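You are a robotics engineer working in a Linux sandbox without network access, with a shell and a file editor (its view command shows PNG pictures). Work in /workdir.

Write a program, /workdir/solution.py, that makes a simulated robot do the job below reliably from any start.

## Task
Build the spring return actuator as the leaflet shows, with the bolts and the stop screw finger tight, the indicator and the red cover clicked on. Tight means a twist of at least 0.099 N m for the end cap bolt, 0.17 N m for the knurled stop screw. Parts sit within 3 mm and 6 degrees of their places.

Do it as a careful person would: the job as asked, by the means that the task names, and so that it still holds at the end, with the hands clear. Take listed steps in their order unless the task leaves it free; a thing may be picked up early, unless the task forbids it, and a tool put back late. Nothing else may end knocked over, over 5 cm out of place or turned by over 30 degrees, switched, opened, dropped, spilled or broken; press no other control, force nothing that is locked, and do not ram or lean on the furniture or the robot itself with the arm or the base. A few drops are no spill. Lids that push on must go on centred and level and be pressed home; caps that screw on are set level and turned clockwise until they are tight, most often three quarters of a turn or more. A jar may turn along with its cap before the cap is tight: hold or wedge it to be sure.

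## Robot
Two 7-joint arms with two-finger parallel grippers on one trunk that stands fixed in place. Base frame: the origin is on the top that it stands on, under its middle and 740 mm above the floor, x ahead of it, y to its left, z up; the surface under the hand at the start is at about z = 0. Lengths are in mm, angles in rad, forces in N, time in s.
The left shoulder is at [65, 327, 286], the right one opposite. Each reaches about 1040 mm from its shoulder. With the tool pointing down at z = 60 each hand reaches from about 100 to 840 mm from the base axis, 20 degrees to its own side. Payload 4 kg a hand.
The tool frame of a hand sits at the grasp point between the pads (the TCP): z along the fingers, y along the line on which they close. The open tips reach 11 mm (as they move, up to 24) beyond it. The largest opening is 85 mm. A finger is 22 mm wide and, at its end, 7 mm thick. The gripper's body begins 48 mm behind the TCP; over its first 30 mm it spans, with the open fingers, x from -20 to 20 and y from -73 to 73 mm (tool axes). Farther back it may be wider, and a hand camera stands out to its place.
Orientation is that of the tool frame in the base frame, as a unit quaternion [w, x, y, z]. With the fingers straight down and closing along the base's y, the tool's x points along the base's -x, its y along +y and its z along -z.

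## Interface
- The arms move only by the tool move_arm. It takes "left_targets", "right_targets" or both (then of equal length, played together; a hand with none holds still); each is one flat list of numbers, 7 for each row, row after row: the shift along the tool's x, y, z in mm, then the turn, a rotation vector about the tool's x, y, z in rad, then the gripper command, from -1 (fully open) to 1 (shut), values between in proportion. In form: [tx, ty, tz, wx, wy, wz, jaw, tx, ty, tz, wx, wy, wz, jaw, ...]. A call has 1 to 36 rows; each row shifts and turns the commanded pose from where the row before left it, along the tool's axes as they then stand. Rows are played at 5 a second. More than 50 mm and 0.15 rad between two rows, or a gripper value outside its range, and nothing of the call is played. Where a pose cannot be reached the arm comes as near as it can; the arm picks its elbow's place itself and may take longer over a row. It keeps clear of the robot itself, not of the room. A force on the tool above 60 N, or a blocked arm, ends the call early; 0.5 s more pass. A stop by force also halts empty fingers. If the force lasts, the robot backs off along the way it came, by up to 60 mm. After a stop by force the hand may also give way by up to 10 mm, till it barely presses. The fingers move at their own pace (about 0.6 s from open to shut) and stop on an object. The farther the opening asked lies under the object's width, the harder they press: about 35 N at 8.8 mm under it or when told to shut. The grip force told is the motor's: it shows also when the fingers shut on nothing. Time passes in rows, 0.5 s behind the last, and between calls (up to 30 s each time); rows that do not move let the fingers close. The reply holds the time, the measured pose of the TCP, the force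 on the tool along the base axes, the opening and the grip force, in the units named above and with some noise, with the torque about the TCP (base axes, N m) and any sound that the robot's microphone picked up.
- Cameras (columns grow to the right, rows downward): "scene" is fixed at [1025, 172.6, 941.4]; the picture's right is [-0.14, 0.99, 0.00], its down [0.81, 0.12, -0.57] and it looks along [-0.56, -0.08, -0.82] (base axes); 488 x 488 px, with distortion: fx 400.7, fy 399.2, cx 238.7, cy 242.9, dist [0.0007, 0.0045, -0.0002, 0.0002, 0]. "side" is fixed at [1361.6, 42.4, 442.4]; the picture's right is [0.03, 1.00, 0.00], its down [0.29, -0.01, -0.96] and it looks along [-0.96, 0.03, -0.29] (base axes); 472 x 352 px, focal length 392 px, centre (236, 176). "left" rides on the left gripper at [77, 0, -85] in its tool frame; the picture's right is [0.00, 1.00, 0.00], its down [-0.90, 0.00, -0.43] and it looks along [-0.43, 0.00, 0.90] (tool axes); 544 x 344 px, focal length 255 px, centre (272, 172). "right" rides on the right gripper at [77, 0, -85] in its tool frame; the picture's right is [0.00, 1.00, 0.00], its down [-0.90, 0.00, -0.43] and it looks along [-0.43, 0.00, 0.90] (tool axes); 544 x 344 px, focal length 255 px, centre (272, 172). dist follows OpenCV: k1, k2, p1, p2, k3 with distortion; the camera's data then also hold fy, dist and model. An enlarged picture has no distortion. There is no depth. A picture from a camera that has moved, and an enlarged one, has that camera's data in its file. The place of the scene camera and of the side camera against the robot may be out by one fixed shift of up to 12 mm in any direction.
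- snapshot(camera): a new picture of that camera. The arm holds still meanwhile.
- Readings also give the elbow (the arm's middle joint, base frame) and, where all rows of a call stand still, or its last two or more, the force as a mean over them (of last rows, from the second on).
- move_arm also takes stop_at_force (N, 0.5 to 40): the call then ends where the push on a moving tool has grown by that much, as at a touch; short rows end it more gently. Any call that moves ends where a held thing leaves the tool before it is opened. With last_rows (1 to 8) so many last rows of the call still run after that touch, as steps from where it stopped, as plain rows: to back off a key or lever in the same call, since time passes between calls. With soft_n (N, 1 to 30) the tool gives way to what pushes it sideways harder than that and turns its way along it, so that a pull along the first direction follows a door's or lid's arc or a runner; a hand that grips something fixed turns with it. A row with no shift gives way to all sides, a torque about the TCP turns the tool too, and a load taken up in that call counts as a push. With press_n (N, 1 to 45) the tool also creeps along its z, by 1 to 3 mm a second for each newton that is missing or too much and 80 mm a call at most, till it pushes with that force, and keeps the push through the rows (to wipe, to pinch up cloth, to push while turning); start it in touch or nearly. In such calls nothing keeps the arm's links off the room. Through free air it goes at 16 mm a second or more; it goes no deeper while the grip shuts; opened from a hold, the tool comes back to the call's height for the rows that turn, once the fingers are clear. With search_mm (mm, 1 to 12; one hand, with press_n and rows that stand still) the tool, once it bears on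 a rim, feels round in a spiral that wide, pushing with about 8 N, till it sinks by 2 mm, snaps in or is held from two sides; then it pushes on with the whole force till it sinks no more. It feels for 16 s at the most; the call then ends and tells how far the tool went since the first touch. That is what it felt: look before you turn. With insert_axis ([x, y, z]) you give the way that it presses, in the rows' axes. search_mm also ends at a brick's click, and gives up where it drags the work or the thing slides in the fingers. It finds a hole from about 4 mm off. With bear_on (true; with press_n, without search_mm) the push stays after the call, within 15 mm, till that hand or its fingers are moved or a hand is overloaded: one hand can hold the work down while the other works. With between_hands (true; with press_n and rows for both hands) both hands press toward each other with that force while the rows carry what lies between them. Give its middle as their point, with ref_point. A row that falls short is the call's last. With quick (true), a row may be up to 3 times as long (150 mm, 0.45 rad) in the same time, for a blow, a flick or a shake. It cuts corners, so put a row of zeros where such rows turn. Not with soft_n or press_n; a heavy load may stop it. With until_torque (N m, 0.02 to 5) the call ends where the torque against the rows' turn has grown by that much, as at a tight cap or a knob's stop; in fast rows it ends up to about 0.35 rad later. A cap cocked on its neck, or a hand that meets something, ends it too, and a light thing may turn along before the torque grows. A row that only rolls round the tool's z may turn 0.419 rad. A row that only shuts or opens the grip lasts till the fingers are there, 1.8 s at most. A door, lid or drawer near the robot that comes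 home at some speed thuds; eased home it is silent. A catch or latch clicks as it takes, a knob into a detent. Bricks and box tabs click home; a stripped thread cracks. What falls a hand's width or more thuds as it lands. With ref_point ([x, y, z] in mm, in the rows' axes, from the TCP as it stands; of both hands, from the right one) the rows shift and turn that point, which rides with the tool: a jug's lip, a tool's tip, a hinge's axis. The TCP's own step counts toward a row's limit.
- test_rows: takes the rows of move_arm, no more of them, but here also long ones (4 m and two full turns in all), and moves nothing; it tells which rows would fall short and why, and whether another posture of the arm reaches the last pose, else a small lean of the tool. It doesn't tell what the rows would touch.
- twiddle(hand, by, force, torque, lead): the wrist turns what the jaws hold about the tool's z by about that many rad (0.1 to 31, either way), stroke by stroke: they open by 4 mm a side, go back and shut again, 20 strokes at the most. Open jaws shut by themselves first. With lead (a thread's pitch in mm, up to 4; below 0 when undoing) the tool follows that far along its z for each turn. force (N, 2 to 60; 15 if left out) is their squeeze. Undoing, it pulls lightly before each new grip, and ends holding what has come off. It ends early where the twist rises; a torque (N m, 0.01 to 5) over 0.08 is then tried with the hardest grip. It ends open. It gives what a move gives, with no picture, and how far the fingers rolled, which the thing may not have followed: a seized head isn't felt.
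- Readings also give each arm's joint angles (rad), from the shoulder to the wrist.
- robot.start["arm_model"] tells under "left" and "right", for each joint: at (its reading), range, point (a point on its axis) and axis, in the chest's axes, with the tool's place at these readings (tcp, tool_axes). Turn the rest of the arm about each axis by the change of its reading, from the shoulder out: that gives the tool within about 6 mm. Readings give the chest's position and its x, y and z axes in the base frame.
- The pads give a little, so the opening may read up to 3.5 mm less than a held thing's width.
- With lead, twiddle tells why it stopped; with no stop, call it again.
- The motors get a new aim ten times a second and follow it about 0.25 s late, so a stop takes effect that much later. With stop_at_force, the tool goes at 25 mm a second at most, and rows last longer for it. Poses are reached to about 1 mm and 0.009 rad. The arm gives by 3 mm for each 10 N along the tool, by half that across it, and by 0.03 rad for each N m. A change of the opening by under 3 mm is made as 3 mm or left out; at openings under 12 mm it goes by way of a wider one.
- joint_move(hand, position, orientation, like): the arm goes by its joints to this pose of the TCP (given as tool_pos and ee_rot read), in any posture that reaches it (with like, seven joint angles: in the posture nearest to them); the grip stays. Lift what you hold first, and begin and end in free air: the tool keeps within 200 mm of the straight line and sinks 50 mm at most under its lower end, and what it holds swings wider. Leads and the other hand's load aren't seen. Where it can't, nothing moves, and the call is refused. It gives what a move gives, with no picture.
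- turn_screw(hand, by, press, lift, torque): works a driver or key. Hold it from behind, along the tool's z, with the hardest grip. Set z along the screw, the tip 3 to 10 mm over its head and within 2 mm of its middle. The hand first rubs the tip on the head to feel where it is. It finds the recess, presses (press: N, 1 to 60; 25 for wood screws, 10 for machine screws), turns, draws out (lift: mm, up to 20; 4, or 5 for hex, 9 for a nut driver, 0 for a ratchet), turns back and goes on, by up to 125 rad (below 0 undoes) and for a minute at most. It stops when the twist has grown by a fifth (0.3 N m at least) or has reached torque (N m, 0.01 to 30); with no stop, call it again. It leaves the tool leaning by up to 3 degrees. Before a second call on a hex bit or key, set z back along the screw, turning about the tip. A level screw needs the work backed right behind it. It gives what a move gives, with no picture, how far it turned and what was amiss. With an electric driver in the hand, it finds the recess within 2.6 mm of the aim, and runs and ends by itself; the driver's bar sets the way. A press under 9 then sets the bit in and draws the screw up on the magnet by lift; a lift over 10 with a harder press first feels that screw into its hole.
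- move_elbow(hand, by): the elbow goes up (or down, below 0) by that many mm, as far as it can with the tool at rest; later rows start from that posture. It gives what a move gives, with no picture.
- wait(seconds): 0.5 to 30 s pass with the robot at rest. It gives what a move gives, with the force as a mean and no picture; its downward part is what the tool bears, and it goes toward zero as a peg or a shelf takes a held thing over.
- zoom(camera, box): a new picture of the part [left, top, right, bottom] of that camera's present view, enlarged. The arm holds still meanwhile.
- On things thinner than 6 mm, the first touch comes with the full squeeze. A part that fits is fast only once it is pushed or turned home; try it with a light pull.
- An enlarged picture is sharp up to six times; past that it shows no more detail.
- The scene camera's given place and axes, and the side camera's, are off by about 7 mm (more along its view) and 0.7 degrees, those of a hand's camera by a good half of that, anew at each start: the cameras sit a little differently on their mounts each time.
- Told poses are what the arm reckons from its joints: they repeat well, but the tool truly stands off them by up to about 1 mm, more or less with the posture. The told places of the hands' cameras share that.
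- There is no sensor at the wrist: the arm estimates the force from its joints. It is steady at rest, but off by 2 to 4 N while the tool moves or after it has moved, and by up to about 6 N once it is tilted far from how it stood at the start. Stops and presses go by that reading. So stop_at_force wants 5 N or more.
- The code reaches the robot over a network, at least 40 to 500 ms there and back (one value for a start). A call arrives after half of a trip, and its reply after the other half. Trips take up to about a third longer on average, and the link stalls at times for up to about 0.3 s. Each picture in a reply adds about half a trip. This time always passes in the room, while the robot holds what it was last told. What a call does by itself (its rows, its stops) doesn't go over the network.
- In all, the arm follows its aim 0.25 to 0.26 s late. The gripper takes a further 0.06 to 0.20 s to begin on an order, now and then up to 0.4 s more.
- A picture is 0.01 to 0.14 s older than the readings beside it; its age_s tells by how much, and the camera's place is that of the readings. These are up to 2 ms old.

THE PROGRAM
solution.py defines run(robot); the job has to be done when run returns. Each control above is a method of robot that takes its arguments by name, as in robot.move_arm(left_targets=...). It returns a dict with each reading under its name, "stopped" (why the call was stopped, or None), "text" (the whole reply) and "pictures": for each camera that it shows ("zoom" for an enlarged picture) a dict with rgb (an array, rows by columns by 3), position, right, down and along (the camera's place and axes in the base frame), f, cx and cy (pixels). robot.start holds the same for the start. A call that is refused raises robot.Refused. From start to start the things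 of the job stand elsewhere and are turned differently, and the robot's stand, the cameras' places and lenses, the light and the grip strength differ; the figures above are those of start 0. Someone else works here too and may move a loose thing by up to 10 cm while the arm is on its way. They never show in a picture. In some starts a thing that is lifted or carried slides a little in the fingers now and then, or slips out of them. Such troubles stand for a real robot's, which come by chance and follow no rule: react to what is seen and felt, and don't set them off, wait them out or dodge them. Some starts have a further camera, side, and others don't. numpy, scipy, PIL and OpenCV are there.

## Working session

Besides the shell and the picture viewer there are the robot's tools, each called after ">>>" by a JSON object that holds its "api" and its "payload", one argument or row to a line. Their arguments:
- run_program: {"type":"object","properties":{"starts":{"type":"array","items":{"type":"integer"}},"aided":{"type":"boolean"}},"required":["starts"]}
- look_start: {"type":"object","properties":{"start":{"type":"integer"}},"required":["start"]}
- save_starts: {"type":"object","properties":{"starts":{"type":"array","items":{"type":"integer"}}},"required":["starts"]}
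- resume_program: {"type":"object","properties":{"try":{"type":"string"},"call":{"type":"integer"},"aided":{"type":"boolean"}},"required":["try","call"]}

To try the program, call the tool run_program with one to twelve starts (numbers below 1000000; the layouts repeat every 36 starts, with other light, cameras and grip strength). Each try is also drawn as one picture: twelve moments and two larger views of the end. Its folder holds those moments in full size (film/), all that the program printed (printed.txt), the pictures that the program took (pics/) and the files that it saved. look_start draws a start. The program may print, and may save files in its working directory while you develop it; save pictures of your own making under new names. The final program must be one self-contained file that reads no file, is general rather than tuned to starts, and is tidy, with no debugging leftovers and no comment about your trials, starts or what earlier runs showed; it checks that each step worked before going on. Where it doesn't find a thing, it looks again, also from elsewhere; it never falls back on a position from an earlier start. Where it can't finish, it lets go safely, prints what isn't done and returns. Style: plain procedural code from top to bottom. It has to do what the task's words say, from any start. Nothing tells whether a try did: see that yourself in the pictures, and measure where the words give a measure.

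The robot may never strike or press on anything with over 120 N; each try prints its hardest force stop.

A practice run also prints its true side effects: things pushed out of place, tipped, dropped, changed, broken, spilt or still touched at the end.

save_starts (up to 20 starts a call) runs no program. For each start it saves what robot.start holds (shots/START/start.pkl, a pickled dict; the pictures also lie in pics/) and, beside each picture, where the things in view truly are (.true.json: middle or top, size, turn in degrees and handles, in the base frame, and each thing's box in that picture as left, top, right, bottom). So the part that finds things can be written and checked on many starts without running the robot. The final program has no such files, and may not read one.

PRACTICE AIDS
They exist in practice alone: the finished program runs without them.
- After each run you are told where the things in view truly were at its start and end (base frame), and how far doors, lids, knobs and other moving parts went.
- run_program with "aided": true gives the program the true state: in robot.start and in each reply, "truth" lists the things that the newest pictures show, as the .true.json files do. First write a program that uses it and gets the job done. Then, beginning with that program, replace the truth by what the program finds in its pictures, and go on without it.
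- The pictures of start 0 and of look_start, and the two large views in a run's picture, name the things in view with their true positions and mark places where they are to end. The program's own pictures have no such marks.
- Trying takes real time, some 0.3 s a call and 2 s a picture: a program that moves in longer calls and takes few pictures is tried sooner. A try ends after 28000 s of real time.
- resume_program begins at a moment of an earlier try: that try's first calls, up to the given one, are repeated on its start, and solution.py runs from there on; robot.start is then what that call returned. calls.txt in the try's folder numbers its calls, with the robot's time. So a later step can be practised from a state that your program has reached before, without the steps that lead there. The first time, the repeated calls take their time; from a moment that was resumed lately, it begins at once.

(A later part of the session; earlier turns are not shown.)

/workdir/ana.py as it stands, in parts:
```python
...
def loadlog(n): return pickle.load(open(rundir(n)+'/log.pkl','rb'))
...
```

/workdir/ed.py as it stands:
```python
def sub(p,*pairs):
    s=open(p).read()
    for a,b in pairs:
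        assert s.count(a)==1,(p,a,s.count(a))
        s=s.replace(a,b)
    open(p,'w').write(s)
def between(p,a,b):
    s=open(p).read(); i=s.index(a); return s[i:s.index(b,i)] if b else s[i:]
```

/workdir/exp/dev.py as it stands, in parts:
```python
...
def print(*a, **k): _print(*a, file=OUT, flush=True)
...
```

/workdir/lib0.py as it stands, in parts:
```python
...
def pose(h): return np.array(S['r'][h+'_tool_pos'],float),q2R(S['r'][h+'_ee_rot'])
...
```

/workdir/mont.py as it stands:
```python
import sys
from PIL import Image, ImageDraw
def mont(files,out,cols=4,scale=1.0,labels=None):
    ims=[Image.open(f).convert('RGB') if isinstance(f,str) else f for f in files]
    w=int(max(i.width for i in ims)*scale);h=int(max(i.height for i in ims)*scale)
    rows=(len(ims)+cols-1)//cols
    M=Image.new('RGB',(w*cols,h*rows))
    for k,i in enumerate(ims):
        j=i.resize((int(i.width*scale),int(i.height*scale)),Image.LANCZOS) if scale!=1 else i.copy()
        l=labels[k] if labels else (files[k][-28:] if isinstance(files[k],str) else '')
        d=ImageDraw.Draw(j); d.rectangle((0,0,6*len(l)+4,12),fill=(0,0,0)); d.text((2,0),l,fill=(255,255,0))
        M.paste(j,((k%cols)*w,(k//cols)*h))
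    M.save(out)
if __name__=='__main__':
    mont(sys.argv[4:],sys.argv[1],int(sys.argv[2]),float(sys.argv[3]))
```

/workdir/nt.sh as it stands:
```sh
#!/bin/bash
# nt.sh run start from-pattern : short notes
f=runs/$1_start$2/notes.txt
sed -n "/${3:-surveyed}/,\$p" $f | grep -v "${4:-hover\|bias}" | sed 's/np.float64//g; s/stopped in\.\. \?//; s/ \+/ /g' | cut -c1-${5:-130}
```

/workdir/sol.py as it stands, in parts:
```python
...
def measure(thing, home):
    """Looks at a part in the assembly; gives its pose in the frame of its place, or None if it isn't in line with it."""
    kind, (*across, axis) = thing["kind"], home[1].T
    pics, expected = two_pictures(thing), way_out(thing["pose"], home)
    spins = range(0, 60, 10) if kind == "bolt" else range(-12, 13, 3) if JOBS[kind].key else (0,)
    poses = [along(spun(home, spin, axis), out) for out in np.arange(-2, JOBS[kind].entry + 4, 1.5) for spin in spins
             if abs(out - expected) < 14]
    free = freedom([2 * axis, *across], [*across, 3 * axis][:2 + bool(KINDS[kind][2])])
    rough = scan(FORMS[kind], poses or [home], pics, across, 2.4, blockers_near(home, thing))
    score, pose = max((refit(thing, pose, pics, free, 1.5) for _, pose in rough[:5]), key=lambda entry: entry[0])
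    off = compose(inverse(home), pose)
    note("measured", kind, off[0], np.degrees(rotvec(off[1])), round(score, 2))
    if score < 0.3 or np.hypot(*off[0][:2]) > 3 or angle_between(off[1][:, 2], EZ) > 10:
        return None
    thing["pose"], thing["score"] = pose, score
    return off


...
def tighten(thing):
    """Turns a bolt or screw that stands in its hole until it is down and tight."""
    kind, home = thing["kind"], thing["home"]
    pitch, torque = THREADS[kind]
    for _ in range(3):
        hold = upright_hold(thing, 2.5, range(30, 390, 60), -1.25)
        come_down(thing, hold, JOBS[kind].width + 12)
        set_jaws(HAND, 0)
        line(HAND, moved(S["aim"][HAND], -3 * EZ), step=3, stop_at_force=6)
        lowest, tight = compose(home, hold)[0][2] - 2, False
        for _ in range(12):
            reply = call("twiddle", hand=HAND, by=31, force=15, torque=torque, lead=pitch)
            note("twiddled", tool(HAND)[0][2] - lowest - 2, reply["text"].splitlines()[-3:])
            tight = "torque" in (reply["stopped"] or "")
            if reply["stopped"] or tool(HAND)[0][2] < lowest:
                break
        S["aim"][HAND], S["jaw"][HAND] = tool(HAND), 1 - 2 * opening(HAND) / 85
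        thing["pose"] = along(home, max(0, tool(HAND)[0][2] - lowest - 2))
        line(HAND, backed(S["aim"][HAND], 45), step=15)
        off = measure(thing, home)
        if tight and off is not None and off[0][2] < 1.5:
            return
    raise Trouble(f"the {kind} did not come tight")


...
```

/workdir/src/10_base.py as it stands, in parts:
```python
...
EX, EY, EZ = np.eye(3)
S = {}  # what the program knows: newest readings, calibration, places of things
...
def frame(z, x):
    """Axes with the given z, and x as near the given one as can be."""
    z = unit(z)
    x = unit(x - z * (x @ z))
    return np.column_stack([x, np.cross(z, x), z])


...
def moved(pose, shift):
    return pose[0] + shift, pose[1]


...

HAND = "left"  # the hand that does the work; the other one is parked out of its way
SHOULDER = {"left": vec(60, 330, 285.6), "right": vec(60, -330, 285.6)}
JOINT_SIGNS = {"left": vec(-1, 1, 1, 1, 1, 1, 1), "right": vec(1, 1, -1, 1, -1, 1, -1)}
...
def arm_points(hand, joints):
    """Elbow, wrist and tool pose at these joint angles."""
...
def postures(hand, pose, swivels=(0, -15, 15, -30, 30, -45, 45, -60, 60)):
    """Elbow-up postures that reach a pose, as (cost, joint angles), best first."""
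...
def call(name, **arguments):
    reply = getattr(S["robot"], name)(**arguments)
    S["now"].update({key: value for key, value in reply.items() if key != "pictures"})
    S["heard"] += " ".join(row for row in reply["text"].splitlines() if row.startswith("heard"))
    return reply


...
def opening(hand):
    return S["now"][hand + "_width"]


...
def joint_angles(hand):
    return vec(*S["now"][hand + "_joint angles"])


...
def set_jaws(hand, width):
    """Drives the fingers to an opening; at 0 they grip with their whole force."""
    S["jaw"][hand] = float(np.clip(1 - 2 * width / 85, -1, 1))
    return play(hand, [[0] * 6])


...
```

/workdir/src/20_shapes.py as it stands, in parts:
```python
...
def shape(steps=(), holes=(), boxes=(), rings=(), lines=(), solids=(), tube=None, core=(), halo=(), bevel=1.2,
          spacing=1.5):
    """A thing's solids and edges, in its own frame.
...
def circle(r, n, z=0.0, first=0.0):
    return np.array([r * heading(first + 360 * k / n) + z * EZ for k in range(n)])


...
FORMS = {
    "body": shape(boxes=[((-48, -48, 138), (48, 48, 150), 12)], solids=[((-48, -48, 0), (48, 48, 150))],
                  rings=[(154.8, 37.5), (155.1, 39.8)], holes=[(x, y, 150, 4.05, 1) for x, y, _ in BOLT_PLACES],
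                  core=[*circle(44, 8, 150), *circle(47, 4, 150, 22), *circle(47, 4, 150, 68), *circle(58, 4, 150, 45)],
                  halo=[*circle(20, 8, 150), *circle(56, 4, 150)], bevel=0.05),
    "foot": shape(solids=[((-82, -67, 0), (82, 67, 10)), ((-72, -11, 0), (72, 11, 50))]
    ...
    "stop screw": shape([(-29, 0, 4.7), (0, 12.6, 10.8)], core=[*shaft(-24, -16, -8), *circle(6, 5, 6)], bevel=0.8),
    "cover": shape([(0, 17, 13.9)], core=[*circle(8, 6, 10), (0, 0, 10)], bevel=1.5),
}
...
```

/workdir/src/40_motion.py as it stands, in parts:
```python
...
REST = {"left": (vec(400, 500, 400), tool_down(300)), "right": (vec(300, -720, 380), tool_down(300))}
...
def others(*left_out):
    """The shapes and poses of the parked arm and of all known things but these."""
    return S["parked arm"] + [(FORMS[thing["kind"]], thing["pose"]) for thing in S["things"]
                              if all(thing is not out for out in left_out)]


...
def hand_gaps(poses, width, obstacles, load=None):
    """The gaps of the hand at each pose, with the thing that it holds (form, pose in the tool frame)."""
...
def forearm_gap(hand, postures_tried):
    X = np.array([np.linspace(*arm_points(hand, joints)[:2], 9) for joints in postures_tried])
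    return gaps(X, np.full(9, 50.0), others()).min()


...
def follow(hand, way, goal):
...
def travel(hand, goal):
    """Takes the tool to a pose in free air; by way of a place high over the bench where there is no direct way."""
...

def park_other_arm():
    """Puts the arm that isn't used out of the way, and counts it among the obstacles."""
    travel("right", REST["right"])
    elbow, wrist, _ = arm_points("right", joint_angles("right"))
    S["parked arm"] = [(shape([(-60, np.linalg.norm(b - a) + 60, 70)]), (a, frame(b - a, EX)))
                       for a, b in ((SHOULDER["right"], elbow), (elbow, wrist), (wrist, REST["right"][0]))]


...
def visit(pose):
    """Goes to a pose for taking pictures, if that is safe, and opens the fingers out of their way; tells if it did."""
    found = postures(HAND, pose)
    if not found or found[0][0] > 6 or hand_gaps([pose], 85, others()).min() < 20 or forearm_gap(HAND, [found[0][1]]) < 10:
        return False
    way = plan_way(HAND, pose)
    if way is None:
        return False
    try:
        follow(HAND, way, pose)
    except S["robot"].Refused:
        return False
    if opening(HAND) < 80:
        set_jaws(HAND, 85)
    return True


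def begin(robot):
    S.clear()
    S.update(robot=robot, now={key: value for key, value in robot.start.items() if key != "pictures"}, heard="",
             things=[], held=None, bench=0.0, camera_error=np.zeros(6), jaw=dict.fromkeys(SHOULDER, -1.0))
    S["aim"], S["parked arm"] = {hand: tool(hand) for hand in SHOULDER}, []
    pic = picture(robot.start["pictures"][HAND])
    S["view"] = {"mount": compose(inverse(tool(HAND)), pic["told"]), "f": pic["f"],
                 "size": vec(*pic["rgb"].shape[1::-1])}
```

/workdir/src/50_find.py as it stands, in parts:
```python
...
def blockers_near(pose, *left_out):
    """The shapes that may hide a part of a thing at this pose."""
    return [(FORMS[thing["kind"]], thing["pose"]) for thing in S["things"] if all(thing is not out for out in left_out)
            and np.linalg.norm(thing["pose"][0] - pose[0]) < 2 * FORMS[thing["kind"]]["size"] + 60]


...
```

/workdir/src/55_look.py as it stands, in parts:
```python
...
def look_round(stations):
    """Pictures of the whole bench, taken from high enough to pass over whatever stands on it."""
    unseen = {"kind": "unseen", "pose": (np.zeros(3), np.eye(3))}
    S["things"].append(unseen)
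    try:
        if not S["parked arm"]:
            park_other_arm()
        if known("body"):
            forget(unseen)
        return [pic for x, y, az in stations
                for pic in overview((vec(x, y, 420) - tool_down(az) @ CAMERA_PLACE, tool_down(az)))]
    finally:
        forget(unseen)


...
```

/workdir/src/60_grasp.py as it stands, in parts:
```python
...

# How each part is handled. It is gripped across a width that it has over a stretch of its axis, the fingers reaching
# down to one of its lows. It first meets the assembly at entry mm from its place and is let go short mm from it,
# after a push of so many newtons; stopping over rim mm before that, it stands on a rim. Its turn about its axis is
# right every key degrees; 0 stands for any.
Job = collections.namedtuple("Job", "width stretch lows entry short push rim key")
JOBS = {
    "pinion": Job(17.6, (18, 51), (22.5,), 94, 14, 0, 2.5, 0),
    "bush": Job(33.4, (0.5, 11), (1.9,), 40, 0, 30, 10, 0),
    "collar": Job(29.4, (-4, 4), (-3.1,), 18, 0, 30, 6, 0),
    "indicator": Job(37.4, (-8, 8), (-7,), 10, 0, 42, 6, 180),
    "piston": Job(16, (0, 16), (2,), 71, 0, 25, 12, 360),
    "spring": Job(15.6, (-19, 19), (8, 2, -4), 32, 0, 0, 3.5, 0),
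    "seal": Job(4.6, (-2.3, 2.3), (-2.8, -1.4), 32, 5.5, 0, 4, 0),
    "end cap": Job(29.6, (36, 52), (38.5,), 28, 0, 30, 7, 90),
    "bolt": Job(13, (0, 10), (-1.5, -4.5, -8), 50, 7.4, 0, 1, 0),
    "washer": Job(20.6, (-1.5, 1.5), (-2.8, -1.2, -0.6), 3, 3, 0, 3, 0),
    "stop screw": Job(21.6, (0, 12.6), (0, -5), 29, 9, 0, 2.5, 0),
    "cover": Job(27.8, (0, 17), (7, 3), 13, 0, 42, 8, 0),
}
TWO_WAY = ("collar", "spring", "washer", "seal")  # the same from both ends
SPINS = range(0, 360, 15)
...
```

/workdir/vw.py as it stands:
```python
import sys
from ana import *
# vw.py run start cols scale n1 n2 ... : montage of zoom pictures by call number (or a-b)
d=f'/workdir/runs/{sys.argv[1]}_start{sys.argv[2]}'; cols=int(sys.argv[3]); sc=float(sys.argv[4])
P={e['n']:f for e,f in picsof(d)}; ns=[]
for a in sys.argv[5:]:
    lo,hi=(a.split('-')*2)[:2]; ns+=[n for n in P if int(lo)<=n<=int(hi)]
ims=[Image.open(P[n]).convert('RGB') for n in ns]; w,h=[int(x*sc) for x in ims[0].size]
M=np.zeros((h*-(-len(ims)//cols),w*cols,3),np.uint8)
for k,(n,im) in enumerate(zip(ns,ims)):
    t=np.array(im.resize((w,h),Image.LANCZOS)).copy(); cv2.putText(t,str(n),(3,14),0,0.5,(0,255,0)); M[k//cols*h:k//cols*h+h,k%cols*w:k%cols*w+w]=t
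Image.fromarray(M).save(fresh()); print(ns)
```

```bash
cd /workdir; python3 - <<'E'
from ana import *
L=loadlog('runs/017_start3')
for e in L:
    if e['n'] in (556,557,719):
        print(e['n'],[l for l in e['text'].split('\n') if not l.startswith(('right','chest','left_joint','left_elbow','left_ee','clock'))])
E
for s in 6 8 17; do grep -h "twiddled\|measured bolt\|measured stop" runs/017_start$s/notes.txt | sed "s/'chest axes[^']*', //; s/stopped: the twist at the wrist //; s/fingers rolled//" | cut -c1-90 | awk '{$1="";$2="";printf "%s |", $0} END{print ""}' | sed 's/ \+/ /g; s/twiddled/tw/g; s/measured//g; s/strokes: //g;s/rose to the torque asked for/T/g' | tr -d "'[]"; done
```

```text
556 ['left_tool_pos: [399.6, 217.7, 215.7]', 'left_ft_force: [1.3, -0.7, -0.5]', 'left_mean force: [1.27, -0.77, -0.54]', 'left_moment: [0.11, 0.21, -0.04]', 'left_width: 19.6', 'left_finger_force: 0.0', 'fingers rolled: 15.708', 'strokes: 6']
557 ['left_tool_pos: [399.7, 217.8, 214.4]', 'left_ft_force: [1.0, -1.1, -0.4]', 'left_mean force: [1.04, -1.14, -0.38]', 'left_moment: [0.1, 0.19, -0.01]', 'left_width: 19.6', 'left_finger_force: 0.1', 'fingers rolled: 3.822', 'strokes: 4', 'stopped: the twist at the wrist rose to the torque asked for']
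719 ['left_tool_pos: [400.0, 166.3, 234.2]', 'left_ft_force: [1.6, -0.8, 0.1]', 'left_mean force: [1.61, -0.77, 0.21]', 'left_moment: [0.1, 0.22, 0.09]', 'left_width: 31.9', 'left_finger_force: 0.1', 'fingers rolled: 4.468', 'strokes: 4', 'stopped: the twist at the wrist rose to the torque asked for']
  bolt -0.5 -0.04 6.06 -0.23 0.03 0.39 0.70 |  bolt 0.09 0.65 6.18 0.17 0.25 0.59 0.63 |  bolt 0.14 0.13 6.19  0.08 -0.08 -0.5  0.69 |  bolt -0.6 0.11 6.   0.01 0.37 -0.53 0.59 | tw 2.16 stops so far: 3, the hardest at 62 N, : 16.057, | tw -0.14 stops so far: 3, the hardest at 62 N, : 13.963, | tw -2.44 : 7.4, 5, T |  bolt -0.5 0.02 -1.44 0. 0.31 8.84 0.78 | tw 2.06 stops so far: 3, the hardest at 62 N, : 17.453, | tw -1.84 stops so far: 3, the hardest at 62 N, : 15.708, | tw -2.64 : 4.712, 4, T |  bolt -0.15 0.62 -1.24  0.27 0.16 39.2  0.79 | tw 2.56 stops so far: 3, the hardest at 62 N, : 17.628, | tw -0.74 stops so far: 3, the hardest at 62 N, : 15.708, | tw -1.94 : 3.822, 4, T |  bolt  0.3 0.11 -1.01 0.28 0.21 8.64 0.73 | tw 2.36 stops so far: 3, the hardest at 62 N, : 17.977, | tw -1.44 stops so far: 3, the hardest at 62 N, : 15.882, | tw -2.44 : 3.368, 4, T |  bolt -0.22 0.39 -1.3   0.34 0.16 10.62 0.76 |  stop screw 0.06 0.69 8.67 -0.31 -0.08 0.  0.70 | tw 4.89 stops so far: 3, the hardest at 62 N, : 16.581, | tw 1.69 stops so far: 3, the hardest at 62 N, : 16.755, | tw 1.29 : 4.259, 4, T |  stop screw -0.12 0.36 -0.22 -0.29 0.12 -0.  0.69 |
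  bolt -0.06 -0.07 6.55  0.11 0.1 -0.31 0.70 |  bolt -0.1 -0.19 6.26 -0.06 0.38 -0.54 0.67 |  bolt -0.03 0.31 6.37  0.07 0.43 -0.05 0.65 |  bolt -0.21 -0.05 6.19  0.35 0.02 -0.27 0.71 | tw 2.81 : 17.628, 6 | tw -0.59 : 15.708, 6 | tw -1.29 : 3.822, 4, T |  bolt  0.11 -0.28 -1.02 -0.28 0.19 7.16 0.75 | tw 3.51 : 16.406, 6 | tw 0.41 : 15.708, 6 | tw -0.79 : 5.166, 4, T |  bolt -0.6 -0.06 -1.3  -0.01 0.3 16.08 0.79 | tw 1.91 : 17.628, 6 | tw -1.99 : 15.708, 6 | tw -2.69 : 3.822, 4, T |  bolt -0.08 0.25 -0.84 0.22 0.26 7.63 0.80 | tw 3.41 : 16.232, 6 | tw 1.41 : 15.708, 6 | tw -0.09 : 5.166, 4, T |  bolt -0.24 0.07 -1.09  0.35 0.12 10.02 0.79 |  stop screw -0.62 -0.46 8.31  0.03 -0.14 0.  0.61 | tw 5.45 : 16.581, 6 | tw 1.75 : 15.708, 6 | tw 0.35 : 5.847, 4, T |  stop screw -0.58 0.12 -0.16  0.01 -0.1 -0.  0.67 |
  bolt -0.65 0.33 6.04  0.01 0.25 -0.11 0.64 |  bolt -0.68 -0.52 5.64 -0.1 0.19 -0.46 0.67 |  bolt -0.21 -0.4 6.13  0.11 0.35 -0.25 0.63 |  bolt  0.03 -0.07 5.84  0.21 0.03 -0.46 0.68 | tw 1.59 : 16.406, 6 | tw -1.31 : 13.788, 5 | tw -2.51 : 7.4, 5, T |  bolt -0.3 0.11 -1.23 -0.2 0.41 0.64 0.70 | tw 3.09 : 17.453, 6 | tw -0.61 : 15.708, 6 | tw -1.51 : 4.276, 4, T |  bolt -0.55 -0.73 -1.54 -0.01 0.21 10.62 0.82 | tw 1.99 : 17.453, 6 | tw -1.51 : 15.708, 6 | tw -2.61 : 5.166, 4, T |  bolt -0.9 -0.29 -1.28  0.26 0.04 10.81 0.75 | tw 2.69 : 16.406, 6 | tw -0.71 : 13.788, 5 | tw -2.21 : 6.964, 5, T |  bolt -0.02 -0.02 -1.18 -0.04 0.09 9.46 0.74 |  stop screw -0.14 0.01 8.51 -0.02 -0.01 0.  0.67 | tw 3.72 : 16.581, 6 | tw 0.42 : 13.614, 5 | tw -2.38 : 8.046, 5, T |  stop screw  0.17 0.38 -0.21 0.59 0.09 0.  0.78 |
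```

```bash
cd /workdir; python3 lg.py 017 6 838 902 washer | grep -v "w 8[45]" | head -24; ./nt.sh 017 6 "inspected washer" "xx" 120 | head -9; python3 vw.py 017 6 3 0.7 836-854
```

```text
839 2146 move [200.0, -18.6, 36.4] L0 w 34.8 F [1, 0, 2] st10 
840 2147 move [199.9, -18.7, 36.4] L0 w 20.4 F [0, 0, 2] 
842 2148 move [200.3, -18.3, 86.5] L0 w 20.4 F [0, 1, 0] 
844 2154 move [1.0, -1.6, 250.4] L0 w 20.4 F [2, 1, 3] 
845 zoom  washer[0.0, -0.8, 228.6] y30 T1
846 2155 move [0.9, -1.9, 236.7] L0 w 20.4 F [0, 1, 2] 
847 2156 move [1.0, -1.9, 229.4] L0 w 20.4 F [-1, 2, 6] st9 
848 2157 move [0.9, -1.7, 229.3] L0 w 26.4 F [0, 1, 1] 
849 2159 move [0.7, -1.5, 272.6] L0 w 26.4 F [0, 0, 2] 
852 zoom  washer[0.0, 0.6, 205.6] y31 T0
883 2205 move [226.5, -105.1, 84.9] L20 w 35.2 F [0, 0, 2] 
884 2206 move [226.4, -105.3, 115.3] L20 w 35.2 F [1, -1, 2] 
886 2210 move [229.1, -28.1, 108.8] L20 w 35.2 F [0, 0, 2] 
888 2212 move [229.3, -47.0, 57.5] L20 w 35.2 F [0, 0, 3] 
890 2214 move [229.5, -55.5, 34.3] L20 w 35.2 F [1, 1, 1] st10 
891 2215 move [229.3, -55.3, 34.0] L20 w 21.2 F [0, 1, 1] 
893 2217 move [229.1, -55.2, 84.8] L20 w 21.2 F [0, 1, 0] 
894 2218 move [228.7, -54.5, 114.3] L20 w 21.2 F [1, 0, 0] 
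896 2227 move [16.4, 5.1, 274.6] L70 w 21.2 F [-1, 2, 4] 
898 2228 move [17.0, 4.3, 262.1] L70 w 21.2 F [-1, 1, 3] 
899 2230 move [17.4, 5.0, 248.8] L70 w 21.2 F [-1, 0, 2] st9 the force on the tool changed by as much
900 2237 move [17.6, 5.0, 234.4] L70 w 21.2 F [-1, 2, 5] pr10 se3 it sank and bears again, or is held from
901 2238 move [17.6, 5.0, 234.4] L70 w 28.0 F [-1, 2, 4] 
902 2240 move [59.0, 15.3, 249.3] L70 w 28.0 F [-2, 1, 3] 
[832 t=2130] inspected washer B[200.18 -16.76 14.9 ] T0.0 z@-96 x@-45.7 0.95 0.97
[832 t=2130] grasp washer ((0, -2, -2.8, 0, 270), (2.1), 34.6)
[836 t=2142] hover washer [0.05 0. 0. ] 0.96 0.95
[838 t=2144] hover washer [-0.06 0.12 0. ] 0.98 0.95
[841 t=2147] bias washer [-0. 0.01 0.36] [2. 0.01 0. ] 20.40
[845 t=2154] slide washer [ 0. -0.04 -0.46] [0.08 0. 0. ] 0.99 0.97
[847 t=2156] guarded washer -0.80 None
[854 t=2165] measured washer [ 0.08 -1.61 2.09] [ 0.09 -0.03 -0. ] 0.69
[882 t=2196] inspected stop screw B[227.56 -74.59 16.53] T90.0 z@87 x@177.5 0.56 0.54
[836, 838, 841, 845, 852, 854]
```

View /workdir/v/a.png

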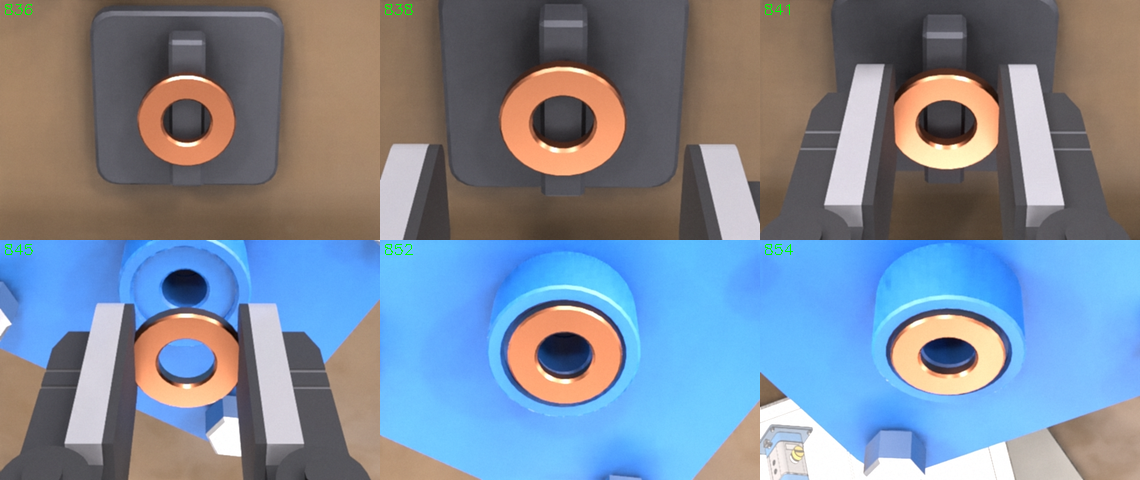

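```bash
cd /workdir; cat ed.py; python3 - <<'E'
from ed import *
sub('src/20_shapes.py',
 ('''"cover": shape([(0, 17, 13.9)], core=[*circle(8, 6, 10), (0, 0, 10)], bevel=1.5),''',
  '''"cover": shape([(0, 13.7, 14)], rings=[(15.1, 12.5)], core=[*circle(8, 6, 9), (0, 0, 9)], bevel=0.3),'''))
sub('src/50_find.py',
 ('''    """The shapes that may hide a part of a thing at this pose."""
    return [(FORMS[thing["kind"]], thing["pose"]) for thing in S["things"] if all(thing is not out for out in left_out)
            and np.linalg.norm(thing["pose"][0] - pose[0]) < 2 * FORMS[thing["kind"]]["size"] + 60]''',
  '''    """The shapes that may hide a part of a thing at this pose; the body is sunk a little, as its bore lies open."""
    return [(FORMS[thing["kind"]], moved(thing["pose"], -3 * EZ * (thing["kind"] == "body")))
            for thing in S["things"] if all(thing is not out for out in left_out)
            and np.linalg.norm(thing["pose"][0] - pose[0]) < 2 * FORMS[thing["kind"]]["size"] + 60]'''))
sub('src/40_motion.py',
 ('''def park_other_arm():
    """Puts the arm that isn't used out of the way, and counts it among the obstacles."""
    travel("right", REST["right"])
    elbow, wrist, _ = arm_points("right", joint_angles("right"))
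    S["parked arm"] = [(shape([(-60, np.linalg.norm(b - a) + 60, 70)]), (a, frame(b - a, EX)))
                       for a, b in ((SHOULDER["right"], elbow), (elbow, wrist), (wrist, REST["right"][0]))]
''','''def park(hand):
    """Puts an arm out of the other one's way, and counts it among the obstacles."""
    if S["parked"] != hand:
        travel(hand, REST[hand])
        elbow, wrist, _ = arm_points(hand, joint_angles(hand))
        S["parked"] = hand
        S["parked arm"] = [(shape([(-60, np.linalg.norm(b - a) + 60, 70)]), (a, frame(b - a, EX)))
                           for a, b in ((SHOULDER[hand], elbow), (elbow, wrist), (wrist, REST[hand][0]))]
'''),
 ('''    found = postures(HAND, pose)
    if not found or found[0][0] > 6 or hand_gaps([pose], 85, others()).min() < 20 or forearm_gap(HAND, [found[0][1]]) < 10:
        return False
''','''    found = postures(HAND, pose)
    if not found or found[0][0] > 6 or any(np.linalg.norm(pose[0] - place) < 50 for place in S["bumped"]):
        return False
    if hand_gaps([pose], 85, others()).min() < 20 or forearm_gap(HAND, [found[0][1]]) < 10:
        return False
'''),
 ('''        follow(HAND, way, pose)
    except S["robot"].Refused:
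        return False
    if opening(HAND) < 80:
        set_jaws(HAND, 85)
    return True
''','''        follow(HAND, way, pose)
    except S["robot"].Refused:
        return False
    except Trouble:
        S["bumped"].append(pose[0])
        raise
    if opening(HAND) < 80:
        set_jaws(HAND, 85)
    return True
'''),
 ('''             things=[], held=None, bench=0.0, camera_error=np.zeros(6), jaw=dict.fromkeys(SHOULDER, -1.0))
''','''             things=[], held=None, bench=0.0, camera_error=np.zeros(6), jaw=dict.fromkeys(SHOULDER, -1.0),
             parked=None, bumped=[])
'''))
sub('src/55_look.py',
 ('''        if not S["parked arm"]:
            park_other_arm()
''','''        park(HELPER)
'''))
sub('src/10_base.py',
 ('''HAND = "left"  # the hand that does the work; the other one is parked out of its way
''','''HAND, HELPER = "left", "right"  # one hand looks and carries; the other can push head-on at the side of the body
'''),
 ('''    S["heard"] += " ".join(row for row in reply["text"].splitlines() if row.startswith("heard"))
''','''    S["heard"] += " ".join(row for row in reply["text"].splitlines() if row.startswith("heard"))
'''))
between('src/60_grasp.py','# How each part is handled.','TWO_WAY =','''# How each part is handled. It is gripped across a width that it has over a stretch of its axis, the fingers reaching
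# down to one of its lows. It first meets the assembly at entry mm from its place and is let go short mm from it.
# Stopping up to guided mm before that, it is led by chamfers and only wants a press; up to engaged mm before, it is
# safe to let go of. Its turn about its axis is right every key degrees; 0 stands for any.
Job = collections.namedtuple("Job", "width stretch lows entry short guided engaged key")
JOBS = {
    "pinion": Job(17.6, (18, 51), (22.5,), 94, 14, 0, 2.5, 0),
    "bush": Job(33.4, (0.5, 11), (1.9,), 40, 0, 13, 13, 0),
    "collar": Job(29.4, (-4, 4), (-3.1,), 18, 0, 9, 4, 0),
    "indicator": Job(37.4, (-8, 8), (-7,), 10, 0, 6, 5, 180),
    "piston": Job(16, (0, 16), (2,), 71, 0, 12, 8, 360),
    "spring": Job(15.6, (-19, 19), (8, 2, -4), 32, 0, 0, 3.5, 0),
    "seal": Job(4.6, (-2.3, 2.3), (-2.8, -1.4), 32, 5.5, 0, 4, 0),
    "end cap": Job(29.6, (36, 52), (38.5,), 28, 0, 7, 6, 90),
    "bolt": Job(13, (0, 10), (-1.5, -4.5, -8), 50, 7.4, 0, 1.5, 0),
    "washer": Job(20.6, (-1.5, 1.5), (-2.8, -1.2, -0.6), 3, 3, 0, 3, 0),
    "stop screw": Job(21.6, (0, 12.6), (0, -5), 29, 9, 0, 2.5, 0),
    "cover": Job(28, (0, 13.7), (4, 1.5), 11, 0, 0, 5, 0),
}
''')
E
sed -n 1,25p src/60_grasp.py
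```

```text
def sub(p,*pairs):
    s=open(p).read()
    for a,b in pairs:
        assert s.count(a)==1,(p,a,s.count(a))
        s=s.replace(a,b)
    open(p,'w').write(s)
def between(p,a,b):
    s=open(p).read(); i=s.index(a); return s[i:s.index(b,i)] if b else s[i:]


# ---------------------------------------------------------------- taking and putting down

# How each part is handled. It is gripped across a width that it has over a stretch of its axis, the fingers reaching
# down to one of its lows. It first meets the assembly at entry mm from its place and is let go short mm from it,
# after a push of so many newtons; stopping over rim mm before that, it stands on a rim. Its turn about its axis is
# right every key degrees; 0 stands for any.
Job = collections.namedtuple("Job", "width stretch lows entry short push rim key")
JOBS = {
    "pinion": Job(17.6, (18, 51), (22.5,), 94, 14, 0, 2.5, 0),
    "bush": Job(33.4, (0.5, 11), (1.9,), 40, 0, 30, 10, 0),
    "collar": Job(29.4, (-4, 4), (-3.1,), 18, 0, 30, 6, 0),
    "indicator": Job(37.4, (-8, 8), (-7,), 10, 0, 42, 6, 180),
    "piston": Job(16, (0, 16), (2,), 71, 0, 25, 12, 360),
    "spring": Job(15.6, (-19, 19), (8, 2, -4), 32, 0, 0, 3.5, 0),
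    "seal": Job(4.6, (-2.3, 2.3), (-2.8, -1.4), 32, 5.5, 0, 4, 0),
    "end cap": Job(29.6, (36, 52), (38.5,), 28, 0, 30, 7, 90),
    "bolt": Job(13, (0, 10), (-1.5, -4.5, -8), 50, 7.4, 0, 1, 0),
    "washer": Job(20.6, (-1.5, 1.5), (-2.8, -1.2, -0.6), 3, 3, 0, 3, 0),
    "stop screw": Job(21.6, (0, 12.6), (0, -5), 29, 9, 0, 2.5, 0),
    "cover": Job(27.8, (0, 17), (7, 3), 13, 0, 42, 8, 0),
}
TWO_WAY = ("collar", "spring", "washer", "seal")  # the same from both ends
SPINS = range(0, 360, 15)Traceback (most recent call last):
  File "<stdin>", line 70, in <module>
TypeError: between() takes 3 positional arguments but 4 were given
```

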